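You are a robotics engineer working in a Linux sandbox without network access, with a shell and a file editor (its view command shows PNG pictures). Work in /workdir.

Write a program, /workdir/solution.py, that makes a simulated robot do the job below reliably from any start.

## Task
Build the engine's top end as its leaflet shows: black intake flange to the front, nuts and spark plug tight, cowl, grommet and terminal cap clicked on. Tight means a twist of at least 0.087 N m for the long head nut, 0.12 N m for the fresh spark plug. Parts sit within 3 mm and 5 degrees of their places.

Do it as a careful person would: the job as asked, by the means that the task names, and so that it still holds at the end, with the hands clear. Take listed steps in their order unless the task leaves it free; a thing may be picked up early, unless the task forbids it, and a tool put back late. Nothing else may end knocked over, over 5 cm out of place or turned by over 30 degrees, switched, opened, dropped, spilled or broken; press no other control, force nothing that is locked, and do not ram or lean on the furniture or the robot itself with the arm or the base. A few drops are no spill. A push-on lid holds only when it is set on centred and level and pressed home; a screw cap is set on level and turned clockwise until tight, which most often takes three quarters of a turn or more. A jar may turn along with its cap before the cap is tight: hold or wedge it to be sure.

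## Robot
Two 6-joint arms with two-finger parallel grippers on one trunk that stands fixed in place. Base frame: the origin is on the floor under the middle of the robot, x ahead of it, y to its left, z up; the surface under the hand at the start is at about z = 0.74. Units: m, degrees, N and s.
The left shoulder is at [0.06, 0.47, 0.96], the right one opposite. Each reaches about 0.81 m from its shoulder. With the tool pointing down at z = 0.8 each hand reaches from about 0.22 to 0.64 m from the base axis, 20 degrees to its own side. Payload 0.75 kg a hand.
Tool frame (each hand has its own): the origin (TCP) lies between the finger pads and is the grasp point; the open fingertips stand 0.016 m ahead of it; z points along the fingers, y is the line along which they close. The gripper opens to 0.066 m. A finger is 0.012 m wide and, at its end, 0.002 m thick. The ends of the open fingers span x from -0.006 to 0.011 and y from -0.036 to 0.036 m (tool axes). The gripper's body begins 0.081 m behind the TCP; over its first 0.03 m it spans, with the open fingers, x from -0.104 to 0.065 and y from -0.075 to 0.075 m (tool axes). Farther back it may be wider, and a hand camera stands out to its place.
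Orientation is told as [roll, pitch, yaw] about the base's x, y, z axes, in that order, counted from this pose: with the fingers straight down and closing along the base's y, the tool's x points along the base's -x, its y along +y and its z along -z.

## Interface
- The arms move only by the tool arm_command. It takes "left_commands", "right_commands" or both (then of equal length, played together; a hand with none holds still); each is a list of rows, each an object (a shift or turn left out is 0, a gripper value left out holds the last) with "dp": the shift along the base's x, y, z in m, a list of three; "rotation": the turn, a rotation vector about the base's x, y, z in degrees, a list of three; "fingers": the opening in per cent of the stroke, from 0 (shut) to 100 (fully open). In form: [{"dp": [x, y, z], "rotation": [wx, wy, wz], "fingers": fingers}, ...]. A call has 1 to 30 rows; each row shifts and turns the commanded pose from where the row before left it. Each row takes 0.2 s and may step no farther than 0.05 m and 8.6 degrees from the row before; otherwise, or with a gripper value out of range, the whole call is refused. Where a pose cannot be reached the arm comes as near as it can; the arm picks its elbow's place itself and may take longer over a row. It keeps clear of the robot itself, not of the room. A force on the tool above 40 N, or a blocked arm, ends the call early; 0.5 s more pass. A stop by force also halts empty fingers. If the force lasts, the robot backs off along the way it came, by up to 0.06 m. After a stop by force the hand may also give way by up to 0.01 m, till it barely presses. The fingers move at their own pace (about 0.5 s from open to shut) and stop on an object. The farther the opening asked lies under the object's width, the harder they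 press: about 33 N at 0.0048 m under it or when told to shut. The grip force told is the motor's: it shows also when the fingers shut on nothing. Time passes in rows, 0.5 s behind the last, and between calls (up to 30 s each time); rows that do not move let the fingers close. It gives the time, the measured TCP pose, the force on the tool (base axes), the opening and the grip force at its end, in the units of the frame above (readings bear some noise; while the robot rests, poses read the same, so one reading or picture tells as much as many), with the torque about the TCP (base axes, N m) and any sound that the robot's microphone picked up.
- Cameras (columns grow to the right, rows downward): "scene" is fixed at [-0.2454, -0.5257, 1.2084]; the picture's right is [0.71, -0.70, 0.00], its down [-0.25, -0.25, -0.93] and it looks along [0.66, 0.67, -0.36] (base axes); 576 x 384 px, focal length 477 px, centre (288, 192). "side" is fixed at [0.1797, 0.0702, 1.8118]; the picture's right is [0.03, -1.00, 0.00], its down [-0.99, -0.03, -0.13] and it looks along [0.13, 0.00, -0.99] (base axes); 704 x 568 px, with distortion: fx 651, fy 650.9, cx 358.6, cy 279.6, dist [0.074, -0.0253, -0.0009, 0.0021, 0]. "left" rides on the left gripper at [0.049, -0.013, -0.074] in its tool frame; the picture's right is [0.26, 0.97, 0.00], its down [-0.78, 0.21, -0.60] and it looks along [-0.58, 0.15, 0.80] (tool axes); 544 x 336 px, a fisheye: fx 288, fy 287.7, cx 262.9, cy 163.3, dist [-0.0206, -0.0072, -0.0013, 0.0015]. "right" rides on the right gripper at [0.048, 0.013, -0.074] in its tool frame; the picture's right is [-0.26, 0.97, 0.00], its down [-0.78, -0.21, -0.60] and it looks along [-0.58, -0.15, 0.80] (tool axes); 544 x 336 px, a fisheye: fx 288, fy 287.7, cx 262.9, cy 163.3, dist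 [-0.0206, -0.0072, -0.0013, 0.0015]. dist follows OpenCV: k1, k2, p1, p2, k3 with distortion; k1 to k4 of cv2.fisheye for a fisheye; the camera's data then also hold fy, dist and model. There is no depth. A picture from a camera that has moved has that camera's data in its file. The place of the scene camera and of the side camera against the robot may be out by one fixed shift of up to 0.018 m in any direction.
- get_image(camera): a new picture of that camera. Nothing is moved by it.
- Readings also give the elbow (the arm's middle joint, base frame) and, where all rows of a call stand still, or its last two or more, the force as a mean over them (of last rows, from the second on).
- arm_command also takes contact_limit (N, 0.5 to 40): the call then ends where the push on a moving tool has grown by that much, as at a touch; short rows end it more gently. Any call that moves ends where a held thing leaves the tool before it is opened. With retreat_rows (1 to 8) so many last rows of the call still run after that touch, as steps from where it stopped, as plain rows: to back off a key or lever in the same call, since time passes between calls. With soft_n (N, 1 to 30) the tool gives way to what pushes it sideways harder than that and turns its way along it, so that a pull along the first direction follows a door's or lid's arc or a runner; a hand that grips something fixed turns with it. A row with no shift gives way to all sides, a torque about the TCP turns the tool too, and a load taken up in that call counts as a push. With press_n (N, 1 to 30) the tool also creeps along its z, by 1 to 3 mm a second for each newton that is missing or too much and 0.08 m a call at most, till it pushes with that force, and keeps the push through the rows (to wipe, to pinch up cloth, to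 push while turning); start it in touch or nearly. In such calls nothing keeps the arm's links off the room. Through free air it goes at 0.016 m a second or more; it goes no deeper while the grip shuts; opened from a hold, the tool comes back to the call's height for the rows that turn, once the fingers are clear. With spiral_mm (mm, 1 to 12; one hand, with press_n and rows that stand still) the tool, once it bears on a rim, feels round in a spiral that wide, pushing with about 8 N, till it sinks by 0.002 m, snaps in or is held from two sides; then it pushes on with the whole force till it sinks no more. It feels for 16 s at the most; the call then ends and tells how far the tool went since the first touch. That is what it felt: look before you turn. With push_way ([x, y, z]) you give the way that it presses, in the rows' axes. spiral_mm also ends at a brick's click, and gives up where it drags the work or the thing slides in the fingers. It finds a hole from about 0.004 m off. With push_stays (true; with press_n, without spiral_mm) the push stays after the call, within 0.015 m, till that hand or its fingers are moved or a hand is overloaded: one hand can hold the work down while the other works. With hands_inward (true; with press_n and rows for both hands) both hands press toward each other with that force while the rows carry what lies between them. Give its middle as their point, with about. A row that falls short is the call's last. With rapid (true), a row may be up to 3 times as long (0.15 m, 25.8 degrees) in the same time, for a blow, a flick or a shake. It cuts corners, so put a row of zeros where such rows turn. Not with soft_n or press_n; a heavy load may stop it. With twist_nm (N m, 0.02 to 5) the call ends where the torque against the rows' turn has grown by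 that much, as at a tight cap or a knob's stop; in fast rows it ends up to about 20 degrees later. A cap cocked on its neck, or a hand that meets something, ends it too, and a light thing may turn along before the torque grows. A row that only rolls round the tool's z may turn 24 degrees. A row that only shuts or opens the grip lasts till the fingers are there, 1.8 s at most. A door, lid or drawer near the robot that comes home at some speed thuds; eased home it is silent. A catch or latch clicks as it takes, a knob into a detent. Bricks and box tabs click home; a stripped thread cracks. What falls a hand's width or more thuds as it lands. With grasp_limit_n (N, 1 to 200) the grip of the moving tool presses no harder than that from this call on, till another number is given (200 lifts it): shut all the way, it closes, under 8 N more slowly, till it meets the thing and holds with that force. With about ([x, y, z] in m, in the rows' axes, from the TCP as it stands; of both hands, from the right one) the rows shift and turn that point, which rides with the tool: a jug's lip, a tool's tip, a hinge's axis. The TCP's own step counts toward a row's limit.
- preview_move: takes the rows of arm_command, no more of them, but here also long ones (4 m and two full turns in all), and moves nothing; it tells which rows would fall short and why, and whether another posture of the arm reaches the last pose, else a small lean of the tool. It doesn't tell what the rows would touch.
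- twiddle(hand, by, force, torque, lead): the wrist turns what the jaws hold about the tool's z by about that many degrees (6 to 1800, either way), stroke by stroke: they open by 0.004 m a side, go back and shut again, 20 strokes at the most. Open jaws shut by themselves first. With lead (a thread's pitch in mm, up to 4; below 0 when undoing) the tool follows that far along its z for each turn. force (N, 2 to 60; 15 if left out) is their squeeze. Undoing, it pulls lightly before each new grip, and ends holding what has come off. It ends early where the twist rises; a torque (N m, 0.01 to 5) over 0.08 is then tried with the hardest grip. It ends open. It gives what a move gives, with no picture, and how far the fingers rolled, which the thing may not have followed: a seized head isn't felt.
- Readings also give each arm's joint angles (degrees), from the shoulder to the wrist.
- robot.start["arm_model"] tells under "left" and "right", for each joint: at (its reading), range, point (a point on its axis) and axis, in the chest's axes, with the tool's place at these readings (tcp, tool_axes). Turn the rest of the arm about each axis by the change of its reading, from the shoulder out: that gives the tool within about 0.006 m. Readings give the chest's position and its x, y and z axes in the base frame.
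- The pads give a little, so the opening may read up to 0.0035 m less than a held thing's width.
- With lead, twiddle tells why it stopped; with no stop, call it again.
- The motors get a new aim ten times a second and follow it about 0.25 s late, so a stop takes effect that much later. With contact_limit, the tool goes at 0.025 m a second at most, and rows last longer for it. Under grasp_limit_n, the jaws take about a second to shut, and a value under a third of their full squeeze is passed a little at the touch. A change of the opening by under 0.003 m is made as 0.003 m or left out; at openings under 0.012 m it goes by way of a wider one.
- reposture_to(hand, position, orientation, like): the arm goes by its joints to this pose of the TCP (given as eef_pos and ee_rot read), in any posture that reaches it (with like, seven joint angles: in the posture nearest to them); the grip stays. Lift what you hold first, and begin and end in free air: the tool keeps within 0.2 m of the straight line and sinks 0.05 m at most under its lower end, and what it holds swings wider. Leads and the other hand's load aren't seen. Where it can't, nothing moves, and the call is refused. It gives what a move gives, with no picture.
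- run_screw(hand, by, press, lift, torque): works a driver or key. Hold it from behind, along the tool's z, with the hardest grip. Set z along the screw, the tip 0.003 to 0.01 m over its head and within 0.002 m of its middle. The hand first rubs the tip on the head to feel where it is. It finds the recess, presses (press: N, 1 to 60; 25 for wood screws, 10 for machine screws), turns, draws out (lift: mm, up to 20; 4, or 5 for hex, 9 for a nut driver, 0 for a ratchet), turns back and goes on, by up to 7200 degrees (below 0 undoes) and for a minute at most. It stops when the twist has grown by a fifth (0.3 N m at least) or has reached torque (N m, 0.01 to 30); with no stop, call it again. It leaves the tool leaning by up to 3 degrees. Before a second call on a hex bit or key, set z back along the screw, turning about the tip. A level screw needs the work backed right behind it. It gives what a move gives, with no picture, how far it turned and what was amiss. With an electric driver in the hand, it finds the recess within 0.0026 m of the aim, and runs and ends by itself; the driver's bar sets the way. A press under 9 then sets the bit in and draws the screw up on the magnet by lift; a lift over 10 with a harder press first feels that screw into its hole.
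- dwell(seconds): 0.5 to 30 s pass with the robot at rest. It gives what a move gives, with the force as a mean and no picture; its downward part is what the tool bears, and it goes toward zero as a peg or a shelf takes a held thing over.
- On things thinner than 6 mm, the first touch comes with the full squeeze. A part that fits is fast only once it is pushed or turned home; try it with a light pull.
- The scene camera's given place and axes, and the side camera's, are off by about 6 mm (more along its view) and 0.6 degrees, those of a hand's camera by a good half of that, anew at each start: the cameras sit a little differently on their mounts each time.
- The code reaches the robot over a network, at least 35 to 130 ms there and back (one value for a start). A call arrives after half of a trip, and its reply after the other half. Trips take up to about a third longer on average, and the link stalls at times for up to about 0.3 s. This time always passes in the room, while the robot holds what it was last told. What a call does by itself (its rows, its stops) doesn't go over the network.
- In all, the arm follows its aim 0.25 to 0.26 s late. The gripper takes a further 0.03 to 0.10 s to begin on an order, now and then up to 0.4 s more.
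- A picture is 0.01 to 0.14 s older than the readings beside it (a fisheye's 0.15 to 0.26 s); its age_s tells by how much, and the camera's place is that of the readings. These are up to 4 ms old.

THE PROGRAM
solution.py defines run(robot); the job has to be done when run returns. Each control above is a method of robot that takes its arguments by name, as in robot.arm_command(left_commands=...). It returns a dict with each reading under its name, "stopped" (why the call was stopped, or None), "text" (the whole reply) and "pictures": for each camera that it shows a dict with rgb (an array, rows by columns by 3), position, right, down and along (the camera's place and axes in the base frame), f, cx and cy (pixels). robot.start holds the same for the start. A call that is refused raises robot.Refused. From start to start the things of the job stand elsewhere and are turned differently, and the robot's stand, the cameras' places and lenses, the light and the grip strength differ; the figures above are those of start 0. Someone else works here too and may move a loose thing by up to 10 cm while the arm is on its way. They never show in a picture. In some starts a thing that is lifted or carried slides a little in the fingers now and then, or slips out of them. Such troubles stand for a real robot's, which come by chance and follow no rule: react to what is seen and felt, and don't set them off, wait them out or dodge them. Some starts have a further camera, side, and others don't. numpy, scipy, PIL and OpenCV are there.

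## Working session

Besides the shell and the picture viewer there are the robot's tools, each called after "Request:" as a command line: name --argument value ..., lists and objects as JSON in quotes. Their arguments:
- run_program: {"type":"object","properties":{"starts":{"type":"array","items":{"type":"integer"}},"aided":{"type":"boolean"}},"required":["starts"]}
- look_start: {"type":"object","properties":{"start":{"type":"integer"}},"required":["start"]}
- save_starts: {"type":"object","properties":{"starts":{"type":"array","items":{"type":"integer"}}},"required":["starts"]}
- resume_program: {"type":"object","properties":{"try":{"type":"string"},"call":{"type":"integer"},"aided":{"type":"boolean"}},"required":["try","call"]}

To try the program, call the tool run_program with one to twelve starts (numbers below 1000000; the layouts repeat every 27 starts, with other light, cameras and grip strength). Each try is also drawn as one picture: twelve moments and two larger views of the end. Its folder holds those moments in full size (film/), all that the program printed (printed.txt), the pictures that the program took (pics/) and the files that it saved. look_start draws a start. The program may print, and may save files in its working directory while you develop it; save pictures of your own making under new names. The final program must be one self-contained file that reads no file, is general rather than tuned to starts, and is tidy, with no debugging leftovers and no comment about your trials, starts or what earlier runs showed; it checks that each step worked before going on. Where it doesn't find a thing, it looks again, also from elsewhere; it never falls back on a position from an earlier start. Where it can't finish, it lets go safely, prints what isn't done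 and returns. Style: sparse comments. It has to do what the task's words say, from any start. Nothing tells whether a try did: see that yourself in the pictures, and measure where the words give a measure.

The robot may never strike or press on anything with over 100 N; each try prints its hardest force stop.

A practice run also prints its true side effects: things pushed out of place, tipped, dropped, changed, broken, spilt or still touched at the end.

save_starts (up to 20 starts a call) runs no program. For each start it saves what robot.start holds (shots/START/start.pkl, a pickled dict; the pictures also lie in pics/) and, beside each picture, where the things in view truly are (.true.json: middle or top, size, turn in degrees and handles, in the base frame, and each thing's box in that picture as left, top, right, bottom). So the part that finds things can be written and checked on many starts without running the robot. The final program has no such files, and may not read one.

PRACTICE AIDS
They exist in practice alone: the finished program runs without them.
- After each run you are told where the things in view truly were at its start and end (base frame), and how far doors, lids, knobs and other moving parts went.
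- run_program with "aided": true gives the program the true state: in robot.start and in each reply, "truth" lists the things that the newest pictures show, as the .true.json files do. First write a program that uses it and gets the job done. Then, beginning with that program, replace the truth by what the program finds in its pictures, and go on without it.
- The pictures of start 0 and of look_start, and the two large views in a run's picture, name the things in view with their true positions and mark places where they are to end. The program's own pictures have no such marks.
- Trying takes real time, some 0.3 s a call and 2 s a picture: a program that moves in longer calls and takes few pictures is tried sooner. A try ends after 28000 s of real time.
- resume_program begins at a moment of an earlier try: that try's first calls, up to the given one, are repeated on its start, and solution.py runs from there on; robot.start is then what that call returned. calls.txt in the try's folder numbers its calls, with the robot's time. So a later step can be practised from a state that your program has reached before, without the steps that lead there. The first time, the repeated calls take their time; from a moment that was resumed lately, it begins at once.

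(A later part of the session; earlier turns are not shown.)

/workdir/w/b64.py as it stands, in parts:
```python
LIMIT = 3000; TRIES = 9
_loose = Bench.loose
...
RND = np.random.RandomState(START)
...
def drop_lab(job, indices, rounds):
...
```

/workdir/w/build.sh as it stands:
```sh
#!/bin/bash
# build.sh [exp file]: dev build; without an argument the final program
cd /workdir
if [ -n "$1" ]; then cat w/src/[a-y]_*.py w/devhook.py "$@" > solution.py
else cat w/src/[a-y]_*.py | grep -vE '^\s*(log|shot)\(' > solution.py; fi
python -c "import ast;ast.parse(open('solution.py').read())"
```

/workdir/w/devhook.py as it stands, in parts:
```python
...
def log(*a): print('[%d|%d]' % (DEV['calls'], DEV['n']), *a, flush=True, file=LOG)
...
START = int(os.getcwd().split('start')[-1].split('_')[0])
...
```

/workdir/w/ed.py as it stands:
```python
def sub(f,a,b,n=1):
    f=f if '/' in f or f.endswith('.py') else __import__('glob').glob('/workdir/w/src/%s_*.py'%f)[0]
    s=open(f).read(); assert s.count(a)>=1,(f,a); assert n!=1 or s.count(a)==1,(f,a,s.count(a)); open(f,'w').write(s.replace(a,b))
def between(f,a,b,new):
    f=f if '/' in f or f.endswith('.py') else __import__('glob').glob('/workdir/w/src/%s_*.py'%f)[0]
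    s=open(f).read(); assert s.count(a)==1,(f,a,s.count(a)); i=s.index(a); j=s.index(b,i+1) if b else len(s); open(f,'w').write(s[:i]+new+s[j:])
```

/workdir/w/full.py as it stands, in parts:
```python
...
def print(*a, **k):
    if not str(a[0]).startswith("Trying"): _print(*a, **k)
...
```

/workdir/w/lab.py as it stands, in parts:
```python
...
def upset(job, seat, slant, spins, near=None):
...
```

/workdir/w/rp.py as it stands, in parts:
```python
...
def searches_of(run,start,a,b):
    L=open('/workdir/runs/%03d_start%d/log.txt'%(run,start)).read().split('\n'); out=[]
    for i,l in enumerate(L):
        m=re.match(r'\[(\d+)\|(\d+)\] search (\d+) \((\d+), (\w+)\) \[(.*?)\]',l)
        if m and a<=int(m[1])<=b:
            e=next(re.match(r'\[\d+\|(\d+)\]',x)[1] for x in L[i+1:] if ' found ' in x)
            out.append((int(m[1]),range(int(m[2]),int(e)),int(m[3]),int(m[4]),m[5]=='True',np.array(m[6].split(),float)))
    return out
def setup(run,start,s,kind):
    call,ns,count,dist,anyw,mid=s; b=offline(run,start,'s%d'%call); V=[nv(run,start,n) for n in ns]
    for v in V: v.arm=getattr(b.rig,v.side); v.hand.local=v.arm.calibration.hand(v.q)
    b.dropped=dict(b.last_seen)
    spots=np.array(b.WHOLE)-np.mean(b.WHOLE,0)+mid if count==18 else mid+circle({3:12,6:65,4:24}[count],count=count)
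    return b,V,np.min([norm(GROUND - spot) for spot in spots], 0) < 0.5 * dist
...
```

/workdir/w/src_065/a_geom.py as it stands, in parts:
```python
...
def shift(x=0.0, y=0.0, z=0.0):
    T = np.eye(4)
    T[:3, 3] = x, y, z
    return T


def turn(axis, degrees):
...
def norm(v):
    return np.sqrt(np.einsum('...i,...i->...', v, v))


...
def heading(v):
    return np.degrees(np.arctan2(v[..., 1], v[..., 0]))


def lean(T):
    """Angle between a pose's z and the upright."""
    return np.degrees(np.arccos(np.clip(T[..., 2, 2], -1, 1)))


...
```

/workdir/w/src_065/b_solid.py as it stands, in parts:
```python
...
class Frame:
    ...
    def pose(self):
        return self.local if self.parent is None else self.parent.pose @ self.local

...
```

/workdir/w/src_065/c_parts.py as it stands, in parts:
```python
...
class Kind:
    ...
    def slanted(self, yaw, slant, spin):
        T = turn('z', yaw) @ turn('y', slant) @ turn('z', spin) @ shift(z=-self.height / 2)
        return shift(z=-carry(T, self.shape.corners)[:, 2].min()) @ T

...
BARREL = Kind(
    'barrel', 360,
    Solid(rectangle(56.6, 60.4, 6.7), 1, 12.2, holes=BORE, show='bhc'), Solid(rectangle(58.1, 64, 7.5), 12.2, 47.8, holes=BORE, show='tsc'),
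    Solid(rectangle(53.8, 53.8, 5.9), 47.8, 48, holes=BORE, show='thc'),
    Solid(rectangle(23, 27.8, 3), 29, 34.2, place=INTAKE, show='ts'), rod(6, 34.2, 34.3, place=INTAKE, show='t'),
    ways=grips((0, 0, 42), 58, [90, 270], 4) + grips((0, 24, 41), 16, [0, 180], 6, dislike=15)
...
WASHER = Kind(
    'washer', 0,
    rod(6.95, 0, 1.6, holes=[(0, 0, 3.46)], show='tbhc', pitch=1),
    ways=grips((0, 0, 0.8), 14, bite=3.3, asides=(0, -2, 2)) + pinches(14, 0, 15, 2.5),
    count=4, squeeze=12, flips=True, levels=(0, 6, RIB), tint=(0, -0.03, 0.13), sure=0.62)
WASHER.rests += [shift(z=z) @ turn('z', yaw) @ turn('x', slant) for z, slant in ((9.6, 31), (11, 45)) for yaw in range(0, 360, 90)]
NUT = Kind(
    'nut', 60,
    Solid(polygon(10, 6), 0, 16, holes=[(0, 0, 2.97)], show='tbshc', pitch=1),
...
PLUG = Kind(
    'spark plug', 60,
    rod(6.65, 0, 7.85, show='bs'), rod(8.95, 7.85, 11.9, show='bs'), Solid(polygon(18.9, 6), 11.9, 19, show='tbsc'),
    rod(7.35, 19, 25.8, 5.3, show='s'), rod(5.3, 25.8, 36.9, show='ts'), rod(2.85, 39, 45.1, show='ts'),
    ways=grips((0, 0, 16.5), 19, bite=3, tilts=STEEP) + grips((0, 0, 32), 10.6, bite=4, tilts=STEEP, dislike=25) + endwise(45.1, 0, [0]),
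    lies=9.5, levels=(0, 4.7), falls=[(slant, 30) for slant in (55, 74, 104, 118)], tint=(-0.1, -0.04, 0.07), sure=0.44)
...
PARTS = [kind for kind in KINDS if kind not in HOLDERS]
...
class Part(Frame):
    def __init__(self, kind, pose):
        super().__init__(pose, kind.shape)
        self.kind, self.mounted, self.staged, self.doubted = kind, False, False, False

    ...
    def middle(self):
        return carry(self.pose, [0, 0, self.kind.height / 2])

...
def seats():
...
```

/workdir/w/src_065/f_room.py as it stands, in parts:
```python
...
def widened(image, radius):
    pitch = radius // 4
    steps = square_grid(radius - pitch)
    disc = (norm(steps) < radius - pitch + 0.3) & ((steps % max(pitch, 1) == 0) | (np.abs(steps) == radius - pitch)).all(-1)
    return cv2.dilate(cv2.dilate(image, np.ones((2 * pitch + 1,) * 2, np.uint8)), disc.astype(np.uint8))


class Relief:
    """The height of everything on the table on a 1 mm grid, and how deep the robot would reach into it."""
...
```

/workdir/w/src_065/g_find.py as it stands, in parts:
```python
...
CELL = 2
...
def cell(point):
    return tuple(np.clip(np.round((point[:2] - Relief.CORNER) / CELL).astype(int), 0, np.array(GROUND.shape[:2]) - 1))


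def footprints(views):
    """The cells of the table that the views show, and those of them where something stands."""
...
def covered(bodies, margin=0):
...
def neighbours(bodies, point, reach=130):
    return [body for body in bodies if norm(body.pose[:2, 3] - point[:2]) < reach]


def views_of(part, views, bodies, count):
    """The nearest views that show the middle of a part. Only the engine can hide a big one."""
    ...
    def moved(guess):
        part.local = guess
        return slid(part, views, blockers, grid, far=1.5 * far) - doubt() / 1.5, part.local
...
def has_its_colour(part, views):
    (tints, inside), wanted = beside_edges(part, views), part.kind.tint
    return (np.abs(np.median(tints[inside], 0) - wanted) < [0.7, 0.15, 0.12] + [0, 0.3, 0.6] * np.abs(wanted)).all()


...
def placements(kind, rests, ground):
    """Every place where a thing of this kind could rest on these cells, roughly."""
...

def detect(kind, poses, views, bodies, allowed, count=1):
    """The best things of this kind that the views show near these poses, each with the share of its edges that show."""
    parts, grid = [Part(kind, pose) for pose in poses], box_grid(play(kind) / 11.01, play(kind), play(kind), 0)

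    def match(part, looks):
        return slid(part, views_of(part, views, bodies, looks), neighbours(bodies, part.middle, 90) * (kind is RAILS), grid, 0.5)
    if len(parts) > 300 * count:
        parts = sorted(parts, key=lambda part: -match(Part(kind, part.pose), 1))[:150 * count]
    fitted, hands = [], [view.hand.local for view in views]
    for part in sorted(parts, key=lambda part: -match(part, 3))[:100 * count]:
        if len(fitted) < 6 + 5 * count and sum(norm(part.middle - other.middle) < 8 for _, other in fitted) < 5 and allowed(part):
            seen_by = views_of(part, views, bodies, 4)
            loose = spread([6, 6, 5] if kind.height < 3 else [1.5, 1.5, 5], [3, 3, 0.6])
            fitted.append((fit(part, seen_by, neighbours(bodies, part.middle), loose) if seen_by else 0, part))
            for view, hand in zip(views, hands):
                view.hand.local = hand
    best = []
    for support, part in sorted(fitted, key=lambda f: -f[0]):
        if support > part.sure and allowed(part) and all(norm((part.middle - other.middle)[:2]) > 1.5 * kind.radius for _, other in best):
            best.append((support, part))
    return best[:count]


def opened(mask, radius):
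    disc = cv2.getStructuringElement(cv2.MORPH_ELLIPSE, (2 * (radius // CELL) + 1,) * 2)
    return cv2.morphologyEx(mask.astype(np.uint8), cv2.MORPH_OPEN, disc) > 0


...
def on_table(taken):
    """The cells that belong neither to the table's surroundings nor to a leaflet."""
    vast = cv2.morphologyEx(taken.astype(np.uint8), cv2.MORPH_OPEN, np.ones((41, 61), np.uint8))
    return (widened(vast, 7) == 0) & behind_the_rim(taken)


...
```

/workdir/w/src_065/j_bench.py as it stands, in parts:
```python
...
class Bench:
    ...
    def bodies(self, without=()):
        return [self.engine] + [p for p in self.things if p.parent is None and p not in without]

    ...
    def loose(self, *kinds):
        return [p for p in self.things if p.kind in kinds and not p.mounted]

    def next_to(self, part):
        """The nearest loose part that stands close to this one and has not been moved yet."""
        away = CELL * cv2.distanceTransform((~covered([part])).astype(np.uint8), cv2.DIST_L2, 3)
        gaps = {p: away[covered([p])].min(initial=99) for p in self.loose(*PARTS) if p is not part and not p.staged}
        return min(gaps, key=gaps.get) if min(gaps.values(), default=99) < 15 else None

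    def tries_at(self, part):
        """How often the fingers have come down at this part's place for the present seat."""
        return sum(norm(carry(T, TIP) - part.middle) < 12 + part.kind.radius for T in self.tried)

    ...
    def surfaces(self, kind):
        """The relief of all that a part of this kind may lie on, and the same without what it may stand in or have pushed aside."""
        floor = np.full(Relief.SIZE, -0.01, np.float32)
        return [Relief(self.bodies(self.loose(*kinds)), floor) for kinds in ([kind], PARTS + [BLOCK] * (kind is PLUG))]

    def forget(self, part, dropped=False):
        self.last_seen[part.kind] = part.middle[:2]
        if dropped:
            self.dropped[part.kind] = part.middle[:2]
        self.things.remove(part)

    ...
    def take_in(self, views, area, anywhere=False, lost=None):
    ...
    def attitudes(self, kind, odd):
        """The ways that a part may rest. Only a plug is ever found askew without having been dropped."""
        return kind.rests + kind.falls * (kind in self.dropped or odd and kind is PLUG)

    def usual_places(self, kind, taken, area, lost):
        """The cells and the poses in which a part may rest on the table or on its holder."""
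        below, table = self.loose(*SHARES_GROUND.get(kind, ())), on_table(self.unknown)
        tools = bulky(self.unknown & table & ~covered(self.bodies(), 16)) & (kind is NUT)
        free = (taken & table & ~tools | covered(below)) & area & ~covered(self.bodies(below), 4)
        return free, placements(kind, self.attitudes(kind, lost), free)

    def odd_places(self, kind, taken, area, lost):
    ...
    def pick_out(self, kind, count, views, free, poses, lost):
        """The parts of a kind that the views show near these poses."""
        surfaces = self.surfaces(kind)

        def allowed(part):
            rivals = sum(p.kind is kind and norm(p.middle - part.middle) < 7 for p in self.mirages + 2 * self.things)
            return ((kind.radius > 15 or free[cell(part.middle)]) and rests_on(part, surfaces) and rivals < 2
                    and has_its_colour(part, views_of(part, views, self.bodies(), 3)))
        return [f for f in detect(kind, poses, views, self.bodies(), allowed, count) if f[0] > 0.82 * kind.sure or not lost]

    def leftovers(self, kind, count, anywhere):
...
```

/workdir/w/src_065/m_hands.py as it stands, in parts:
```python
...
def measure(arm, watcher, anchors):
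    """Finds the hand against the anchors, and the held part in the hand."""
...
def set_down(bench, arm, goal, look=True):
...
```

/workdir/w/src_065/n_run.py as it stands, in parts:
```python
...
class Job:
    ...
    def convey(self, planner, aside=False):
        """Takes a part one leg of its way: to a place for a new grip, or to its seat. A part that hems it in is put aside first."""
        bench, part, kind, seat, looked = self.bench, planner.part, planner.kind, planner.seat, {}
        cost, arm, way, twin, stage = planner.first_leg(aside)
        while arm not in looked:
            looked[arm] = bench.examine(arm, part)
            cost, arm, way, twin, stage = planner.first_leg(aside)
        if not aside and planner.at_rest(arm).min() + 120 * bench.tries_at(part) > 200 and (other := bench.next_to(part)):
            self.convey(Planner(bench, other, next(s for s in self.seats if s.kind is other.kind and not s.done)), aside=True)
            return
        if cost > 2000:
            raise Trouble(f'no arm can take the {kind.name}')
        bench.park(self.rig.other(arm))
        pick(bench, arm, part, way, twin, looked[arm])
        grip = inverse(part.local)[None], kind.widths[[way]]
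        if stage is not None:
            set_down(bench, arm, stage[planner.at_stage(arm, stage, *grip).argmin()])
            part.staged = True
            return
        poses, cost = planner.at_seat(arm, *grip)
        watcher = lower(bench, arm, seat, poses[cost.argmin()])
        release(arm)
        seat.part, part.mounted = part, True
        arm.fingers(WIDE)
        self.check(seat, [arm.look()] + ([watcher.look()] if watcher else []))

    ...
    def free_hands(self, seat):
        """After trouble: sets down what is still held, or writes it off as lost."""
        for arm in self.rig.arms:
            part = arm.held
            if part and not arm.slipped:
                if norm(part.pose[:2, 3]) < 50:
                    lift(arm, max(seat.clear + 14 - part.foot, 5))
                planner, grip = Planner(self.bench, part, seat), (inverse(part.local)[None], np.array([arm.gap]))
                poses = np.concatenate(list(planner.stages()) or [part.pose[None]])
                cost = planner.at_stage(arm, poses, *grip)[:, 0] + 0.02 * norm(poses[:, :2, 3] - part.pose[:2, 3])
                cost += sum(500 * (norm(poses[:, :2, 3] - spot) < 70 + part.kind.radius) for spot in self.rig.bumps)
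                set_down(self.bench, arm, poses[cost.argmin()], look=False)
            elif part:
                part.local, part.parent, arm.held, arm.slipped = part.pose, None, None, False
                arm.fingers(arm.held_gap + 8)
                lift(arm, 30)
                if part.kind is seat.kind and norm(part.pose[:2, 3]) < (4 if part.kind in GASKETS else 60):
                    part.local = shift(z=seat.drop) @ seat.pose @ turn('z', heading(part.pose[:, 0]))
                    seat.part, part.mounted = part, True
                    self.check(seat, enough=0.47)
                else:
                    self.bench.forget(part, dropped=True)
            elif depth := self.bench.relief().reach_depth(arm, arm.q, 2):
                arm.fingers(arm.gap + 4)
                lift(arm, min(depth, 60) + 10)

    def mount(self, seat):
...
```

View /workdir/w/m.png

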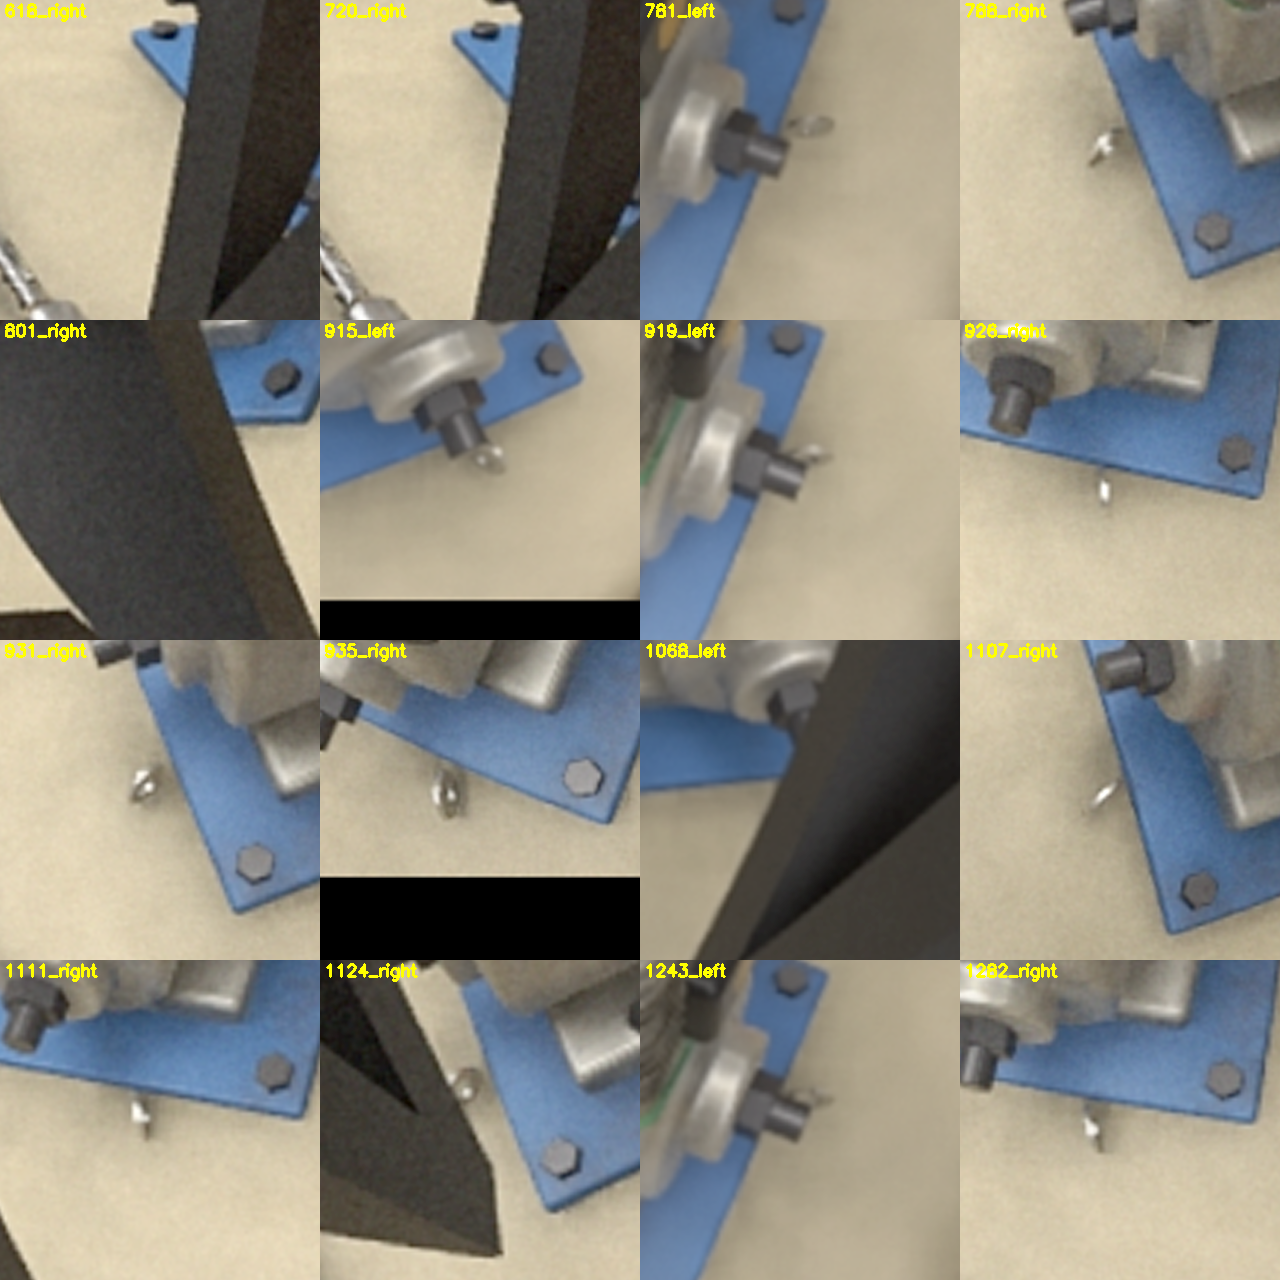

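```bash
cd /workdir; sed -i 's/\\((\\d+), (\\w+)\\)/\\((\\d+)[.\\d]*, (\\w+)\\)/' w/rp.py; grep -n "re.match" w/rp.py | head -1; cat > w/z4.py <<'E'
exec(open('/workdir/w/rp.py').read())
S=searches_of(65,623,1612,1850); kind=WASHER
R=[WASHER.slanted(y,90,0) for y in range(0,180,12)]; R=[shift(z=-.4)@r for r in R]
WASHER.sure=0.1
for s in S:
  if s[2] in(3,6,18):
    b,V,area=setup(65,623,s,kind)
    seen,taken=footprints(V)
    b.unknown = np.where(seen & (area | b.unseen), taken, b.unknown) & ~covered([b.engine], 6)
    U=b.unknown&~covered(b.bodies(),8)&area&on_table(b.unknown)
    n,labels,stats,mid=cv2.connectedComponentsWithStats(opened(U,2).astype(np.uint8))
    print(s[0],s[2:],hasattr(b,'clutter') and b.clutter.mean())
    for i in range(1,n):
        if stats[i,4]<120:
            P=Relief.CORNER+CELL*mid[i,::-1]; old=b.clutter[labels==i].mean()
            got=detect(kind,[shift(*P)@r for r in R],V,b.bodies(),lambda p:norm(p.middle[:2]-P)<5)
            print('   ',P.round(),stats[i,2:],'old %.1f'%old,[(round(x,2),p.middle.round(1),round(heading(p.pose[:,2])),round(lean(p.pose)),has_its_colour(p,views_of(p,V,b.bodies(),3))) for x,p in got])
E
python w/z4.py 2>&1 | tail -70 | cut -c1-200; sed -n 95,104p w/dev.py; grep -n "def save" -A10 w/*.py | head -30
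```

```text
6:        m=re.match(r'\[(\d+)\|(\d+)\] search (\d+) \((\d+)[.\d]*, (\w+)\) \[(.*?)\]',l)
1646 (3, 171, False, array([-104., -236.])) 1.0
    [-105. -235.] [ 6  6 25] old 1.0 [(np.float64(0.61), array([-102.7, -235.9,    6.6]), 36, 87, np.True_)]
    [ -31. -180.] [3 4 8] old 1.0 [(np.float64(0.09), array([ -28.2, -182.2,    6.5]), 1, 91, np.True_)]
1659 (3, 171, False, array([-221.,   53.])) 1.0
1674 (18, 280, False, array([-20.,   5.])) 1.0
    [-104. -234.] [ 7  5 24] old 1.0 [(np.float64(0.4), array([-102.6, -236.7,    6.7]), 26, 89, np.True_)]
    [ -26. -277.] [ 9 31 85] old 1.0 [(np.float64(0.54), array([ -28.6, -277.6,    6.5]), 99, 91, np.True_)]
    [ -17. -178.] [ 3  6 14] old 1.0 []
    [ 234. -288.] [10 15 50] old 1.0 [(np.float64(0.34), array([ 230.1, -288. ,    6.5]), 45, 82, np.True_)]
1742 (6, 230, True, array([-147., -162.])) 1.0
    [-103. -236.] [ 8  6 28] old 1.0 [(np.float64(0.55), array([-103.6, -235.7,    6.4]), 31, 95, np.True_)]
    [ -33. -278.] [ 6 21 57] old 1.0 []
    [  11. -211.] [16  7 80] old 1.0 []
1789 (3, 171, True, array([-103., -235.])) 1.0
    [-104. -235.] [ 6  5 24] old 1.0 [(np.float64(0.55), array([-103.5, -235.3,    6.6]), 33, 90, np.True_)]
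    [ -30. -180.] [ 3  5 11] old 1.0 [(np.float64(0.16), array([ -31.1, -182.4,    6.6]), 3, 92, np.True_)]
1802 (3, 171, True, array([ -24., -276.])) 1.0
    [-102. -236.] [10  6 40] old 1.0 [(np.float64(0.59), array([-102.1, -236.8,    6.5]), 40, 90, np.True_)]
    [ -25. -276.] [ 9 30 95] old 1.0 []
1815 (3, 171, True, array([139., 100.])) 1.0
    [142. 101.] [ 5 11 36] old 1.0 []
    [182. 178.] [3 3 5] old 1.0 []
    [218. 128.] [3 3 5] old 1.0 []
1830 (3, 171, True, array([ 242., -291.])) 1.0
    [ 245. -294.] [10 13 49] old 1.0 []
    return load(f,run,tag)
SURV={s:(34 if s<=116 else 35 if s in(118,119,120,121,123,125) else 36) for s in range(108,135)}
def survey(start):
    run=SURV[start]; out=[]
    for l in open('/workdir/runs/%03d_start%d/log.txt'%(run,start)):
        if ' survey ' in l and 'SAVED' not in l:
            a,b=l.split()[2:4]; out+=[nv(run,start,i) for i in range(int(a),int(b))]
    b=offline(run,start,'survey')
    for v in out: v.arm=getattr(b.rig,v.side); v.hand.local=v.arm.calibration.hand(v.q)
    return b,out
w/devhook.py:41:def save(bench, tag, seats=()):
w/devhook.py-42-    S = dict(calls=DEV['calls'], n=DEV['n'], arms=[dict(shoulder=a.calibration.shoulder, values=a.calibration.values, sights=a.calibration.sights, mount=a.mount, command=a.command, bias=a.bias, drift=a.drift, held_gap=a.held_gap) for a in bench.rig.arms],
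w/devhook.py-43-             parts=[(p.kind.name, p.local, p.mounted, p.parent and p.parent.side) for p in bench.things], unknown=bench.unknown, seats=[(s.done, s.part and bench.things.index(s.part)) for s in seats], staged=[p.staged for p in bench.things], last_seen={k.name: v for k, v in bench.last_seen.items()})
w/devhook.py-44-    pickle.dump(S, open('%s.state' % tag, 'wb'))
w/devhook.py-45-def load(robot, run, tag):
w/devhook.py-46-    S = pickle.load(open('/workdir/runs/%03d_start%d/%s.state' % (run, START, tag), 'rb')); rig = Rig.__new__(Rig)
w/devhook.py-47-    rig.robot, rig.reply, rig.still, rig.clicks = robot, dict(robot.start), False, 0; rig.bumps = []; rig.arms = []
w/devhook.py-48-    for side, c in zip(('left', 'right'), S['arms']):
w/devhook.py-49-        s = 1 if side == 'left' else -1
w/devhook.py-50-        a = Arm.__new__(Arm); a.rig, a.side, a.shoulder = rig, side, shift(60, s * 470, 960); a.parked = joints_for(inverse(a.shoulder) @ tool_pose((330, s * 370, 1040), -s * 20, 3))
w/devhook.py-51-        a.calibration = Calibration(c['shoulder']); a.calibration.values = c['values']; a.calibration.sights = c['sights']
--
w/solution_052.py:2218:def save(bench, tag, seats=()):
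w/solution_052.py-2219-    S = dict(calls=DEV['calls'], n=DEV['n'], arms=[dict(shoulder=a.calibration.shoulder, values=a.calibration.values, sights=a.calibration.sights, mount=a.mount, command=a.command, bias=a.bias, drift=a.drift, held_gap=a.held_gap) for a in bench.rig.arms],
w/solution_052.py-2220-             parts=[(p.kind.name, p.local, p.mounted, p.parent and p.parent.side) for p in bench.things], unknown=bench.unknown, seats=[(s.done, s.part and bench.things.index(s.part)) for s in seats], staged=[p.staged for p in bench.things], last_seen={k.name: v for k, v in bench.last_seen.items()})
w/solution_052.py-2221-    pickle.dump(S, open('%s.state' % tag, 'wb'))
w/solution_052.py-2222-def load(robot, run, tag):
w/solution_052.py-2223-    S = pickle.load(open('/workdir/runs/%03d_start%d/%s.state' % (run, START, tag), 'rb')); rig = Rig.__new__(Rig)
w/solution_052.py-2224-    rig.robot, rig.reply, rig.still, rig.clicks = robot, dict(robot.start), False, 0; rig.arms = []
w/solution_052.py-2225-    for side, c in zip(('left', 'right'), S['arms']):
w/solution_052.py-2226-        s = 1 if side == 'left' else -1
w/solution_052.py-2227-        a = Arm.__new__(Arm); a.rig, a.side, a.shoulder = rig, side, shift(60, s * 470, 960); a.parked = joints_for(inverse(a.shoulder) @ tool_pose((330, s * 370, 1040), -s * 20, 3))
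w/solution_052.py-2228-        a.calibration = Calibration(c['shoulder']); a.calibration.values = c['values']; a.calibration.sights = c['sights']
```

```bash
cd /workdir/w; cat > /tmp/e.py <<'E'
from ed import *
sub('c',"""WASHER.rests += [shift(z=z) @ turn('z', yaw) @ turn('x', slant) for z, slant in ((9.6, 31), (11, 45)) for yaw in range(0, 360, 90)]
""","""WASHER.rests += [shift(z=z) @ turn('z', yaw) @ turn('x', slant) for z, slant in ((9.6, 31), (11, 45)) for yaw in range(0, 360, 90)]
ON_RIM = [shift(z=-0.4) @ WASHER.slanted(yaw, 90, 0) for yaw in range(0, 180, 12)]
""")
sub('c',"self.kind, self.mounted, self.staged, self.doubted = kind, False, False, False","self.kind = kind\n        self.mounted = self.staged = self.doubted = self.stuck = False")
sub('j','''"""The nearest loose part that stands close to this one and has not been moved yet."""''','''"""The nearest loose part that stands close to this one and may still be moved."""''')
sub('j',"""        gaps = {p: away[covered([p])].min(initial=99) for p in self.loose(*PARTS) if p is not part and not p.staged}
""","""        gaps = {p: away[covered([p])].min(initial=99) for p in self.loose(*PARTS) if not (p is part or p.staged or p.stuck)}
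""")
sub('j',"""        return free, placements(kind, self.attitudes(kind, lost), free)
""","""        specks = self.new_specks(free) if kind is WASHER and kind in self.dropped else ()
        return free, [*placements(kind, self.attitudes(kind, lost), free), *(shift(*spot) @ T for spot in specks for T in ON_RIM)]

    def new_specks(self, free):
        \"\"\"The middles of small, lone patches that were not there at first. A washer on its rim shows as no more from above.\"\"\"
        _, _, stats, middles = cv2.connectedComponentsWithStats(opened(free & ~covered(self.bodies(), 6), 2).astype(np.uint8))
        return [spot for spot in Relief.CORNER + CELL * middles[stats[:, 2:4].max(1) < 12, ::-1] if not self.clutter[cell(spot)]]
""")
sub('j',"""        surfaces = self.surfaces(kind)

        def allowed""","""        surfaces, free = self.surfaces(kind), widened(free.astype(np.uint8), lost * int(kind.height / 20)) > 0

        def allowed""")
sub('j',"""        return [f for f in detect(kind, poses, views, self.bodies(), allowed, count) if f[0] > 0.82 * kind.sure or not lost]
""","""        return [(support, part) for support, part in detect(kind, poses, views, self.bodies(), allowed, count, 12 * (kind in self.dropped))
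                if support > 0.82 * kind.sure or lean(part.pose) > 75 or not lost]
""")
sub('g',"def detect(kind, poses, views, bodies, allowed, count=1):","def detect(kind, poses, views, bodies, allowed, count=1, more_fits=0):")
sub('g',"        if len(fitted) < 6 + 5 * count and sum(","        if len(fitted) < 6 + 5 * count + more_fits and sum(")
sub('n',"""        if cost > 2000:
            raise""","""        part.stuck = cost > 2000 or bench.tries_at(part) > 2
        if cost > 2000:
            raise""")
sub('n',"""                cost += sum(500 * (norm(poses[:, :2, 3] - spot) < 70 + part.kind.radius) for spot in self.rig.bumps)
                set_down(self.bench, arm, poses[cost.argmin()], look=False)
""","""                bumps = (norm(poses[:, None, :2, 3] - np.reshape(self.rig.bumps, (-1, 2))) < 70 + part.kind.radius).sum(1)
                best = (cost + 500 * bumps).argmin()
                set_down(self.bench, arm, shift(z=14 * bumps[best]) @ poses[best], look=False)
""")
E
PYTHONPATH=. python /tmp/e.py; cat full.py; sed -n 1,40p devhook.py | cut -c1-220
```

```text
RESUME = os.path.exists('/workdir/w/resume.txt') and open('/workdir/w/resume.txt').read().split()
_print = print
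def print(*a, **k):
    if not str(a[0]).startswith("Trying"): _print(*a, **k)
class Late(BaseException): pass
_deliver, _secure = Job.deliver, Job.secure
def deliver(self, seat):
    if time.time() - DEV['t0'] > LIMIT: raise Late()
    log('=== deliver', self.seats.index(seat), seat.kind.name, 't=%.0f' % self.rig.reply['time_s'], 'real %.0f' % (time.time() - DEV['t0']))
    save(self.bench, 'c%d' % DEV['calls'], self.seats); return _deliver(self, seat)
def secure(self, seat):
    if seat.lead or seat.kind in PRESS_GAP: save(self.bench, 'c%d' % DEV['calls'], self.seats)
    return _secure(self, seat)
Job.deliver, Job.secure = deliver, secure
SKIP, SPECIAL, LIMIT, TRIES = (), None, 9000, 6
def run(robot):
    try:
        if RESUME and robot.start['time_s'] > 1:
            job = Job.__new__(Job); job.bench = load(robot, int(RESUME[0]), RESUME[1]); job.rig, job.seats = job.bench.rig, job.bench.seats
        else:
            job = Job(robot); job.get_ready()
        Job.TRIES = TRIES
        try:
            if SPECIAL: SPECIAL(job)
            for i, seat in enumerate(job.seats if not SPECIAL else ()):
                try:
                    if not seat.done and i not in SKIP: job.mount(seat)
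                except Trouble as trouble:
                    log('STOPPED', trouble)
                    if seat.kind not in (WASHER, NUT, GROMMET, BASE_GASKET, COPPER_GASKET, COWL): break
        except Late: log('LATE')
        job.stand_clear()
        print('done', sum(s.done for s in job.seats), 't=%.0f' % job.rig.reply['time_s'], 'real %.0f' % (time.time() - DEV['t0']), 'cpu %.0f' % time.process_time())
    except Exception:
        log(traceback.format_exc()); print(traceback.format_exc()[-700:])


# ================================================================ DEV
import pickle, time, sys, os, traceback
np.set_printoptions(precision=2, suppress=True, linewidth=200)
DEV = dict(calls=0, n=0, views=[], t0=time.time())
_call, _look = Rig.call, Arm.look
LOG = open('log.txt', 'w')
def log(*a): print('[%d|%d]' % (DEV['calls'], DEV['n']), *a, flush=True, file=LOG)
def call(self, name, **k):
    r = _call(self, name, **k); DEV['calls'] += 1
    if name != 'get_image' and (r.get('stopped') or 'short' in r.get('text', '')):
        log('STOP', name, r.get('stopped'), [l[:300] for l in r['text'].split('\n') if 'short' in l or 'note' in l.lower()])
    if name == 'get_image': DEV['pic'] = list(r['pictures'].values())[0]; DEV['truth'] = r.get('truth')
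    return r
def look(self):
    v = _look(self); v.n = DEV['n']
    p = {k: x for k, x in DEV['pic'].items() if k != 'rgb'}
    cv2.imwrite('v%04d.png' % v.n, v.rgb[:, :, ::-1])
    extra = DEV['snap']() if 'snap' in DEV else {}
    pickle.dump(dict(pic=p, side=self.side, q=v.q, hand=v.hand.local, mount=self.mount, gap=v.gap, truth=DEV['truth'], call=DEV['calls'],
                     other=self.rig.other(self).hand, other_gap=self.rig.other(self).gap, **extra), open('v%04d.pkl' % v.n, 'wb'))
    DEV['n'] += 1
    return v
Rig.call, Arm.look = call, look

LAY={0:(0,0),1:(0,0),3:(0,0),21:(0,0),5:(0,-50),6:(0,-50),23:(0,-50),15:(0,50),26:(0,50),11:(0,100),8:(50,0),10:(50,0),12:(50,0),13:(50,0),19:(50,0),25:(50,0),4:(50,-50),16:(50,-50),18:(50,-50),22:(50,-50),9:(50,-100),24
START = int(os.getcwd().split('start')[-1].split('_')[0])
ORIGIN = np.array([440 + LAY[START % 27][0], 30 + LAY[START % 27][1], 740.])
def shots():
    sys.path.insert(0, '/workdir/w'); c = os.getcwd(); os.chdir('/workdir'); import tr; T = tr.truth(START % 27); os.chdir(c)
    return [(t['name'], np.array(t['centre']) * 1e3 - ORIGIN, t['yaw'], t.get('tilt', 0), np.array(t['size']) * 1e3) for t in T]

NAMED = dict(base=BASE_GASKET, barrel=BARREL, copper=COPPER_GASKET, head=HEAD, washer=WASHER, nut=NUT, plug=PLUG, cowl=COWL, grommet=GROMMET, cap=CAP)
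def kind_of(n): return NAMED.get(n.split()[0] if 'gasket' in n else n.split()[-1])
def error_of(part):
    c = [(np.array(t['centre']) * 1e3 - ORIGIN, t) for t in DEV.get('truth') or [] if kind_of(t['name']) is part.kind]
    if not c: return 'unseen'
    p, t = min(c, key=lambda c: norm(c[0] - part.middle)); mid = carry(part.pose, [-3 * (part.kind is BARREL), 0, part.kind.height / 2])
    return 'TRUE%s err%s yaw %.0f tilt %s' % (p.round(), (mid - p).round(1), wrapped(heading(part.pose[:, 0]) - t['yaw'] - 90, part.kind.period or 1), t.get('tilt', 0))
```

```bash
cd /workdir; cat > w/b66.py <<'E'

FIRST = 635; LIMIT = 1700
def rim_lab(job):
    bench, seat = job.bench, job.seats[4]; finished = []
    for n in range(12):
        rest = _loose(bench, WASHER)
        if not rest: return
        rest.sort(key=lambda p: (p.foot < 12, getattr(p, 'used', 0)))
        for p in rest: p.veiled = p is not rest[0]
        bench.hunts.pop(WASHER, None); bench.mirages = []; bench.tried = []
        try: bench.forget(upset(job, seat, 90, [0], RND.uniform([-150, -250], [60, 100]))[1], True)
        except Trouble as trouble: log('TROUBLE lab upset', trouble)
        log('DROP washer'); bench.tried = []
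        try: job.mount(seat)
        except Held as h:
            arm = h.args[0]; log('CYCLE ok'); arm.held.used = n + 1
            try:
                measure(arm, None, neighbours(bench.bodies(), arm.held.middle, 110))
            except Trouble as trouble: log('TROUBLE lab measure', trouble)
        except Trouble as trouble: log('STOPPED', trouble)
        try: job.free_hands(seat)
        except Trouble as trouble: log('TROUBLE lab free', trouble)
def SPECIAL(job):
    k = START - FIRST
    if k < 7: return rim_lab(job)
    drop_lab(job, *[([12], 99), ([1], 99), ([0, 2], 3), ([8], 99), ([4], 99)][k - 7])
E
w/build.sh w/full.py w/lab.py w/b64.py w/b66.py; ls w/resume.txt 2>/dev/null; cat > w/z5.py <<'E'
exec(open('/workdir/w/rp.py').read())
for run,start,a,z,kind,sel in [(65,623,1612,1850,WASHER,(1,4)),(65,629,600,760,PLUG,(0,)),(65,634,610,850,BARREL,(0,))]:
    S=searches_of(run,start,a,z)
    for i in sel:
        s=S[i]; t=time.time(); b,V,area=setup(run,start,s,kind); b.clutter=np.zeros_like(b.unknown); print(start,s[:1],s[2:],end=' '); b.take_in(V,area,s[4],kind); print('   %.0f s'%(time.time()-t))
E
python w/z5.py 2>&1 | cut -c1-250
```

```text
623 (1646,) (3, 171, False, array([-104., -236.])) found washer [(np.float64(0.61), array([-103., -236.,    7.]), 87)]
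   1 s
623 (1742,) (6, 230, True, array([-147., -162.])) found washer []
   2 s
629 (618,) (4, 170, False, array([ -25., -150.])) found spark plug [(np.float64(0.71), array([  41., -132.,    9.]), 103)]
   3 s
634 (626,) (3, 205, False, array([54., 86.])) found barrel [(np.float64(0.64), array([44., 91., 35.]), 88)]
   7 s
```

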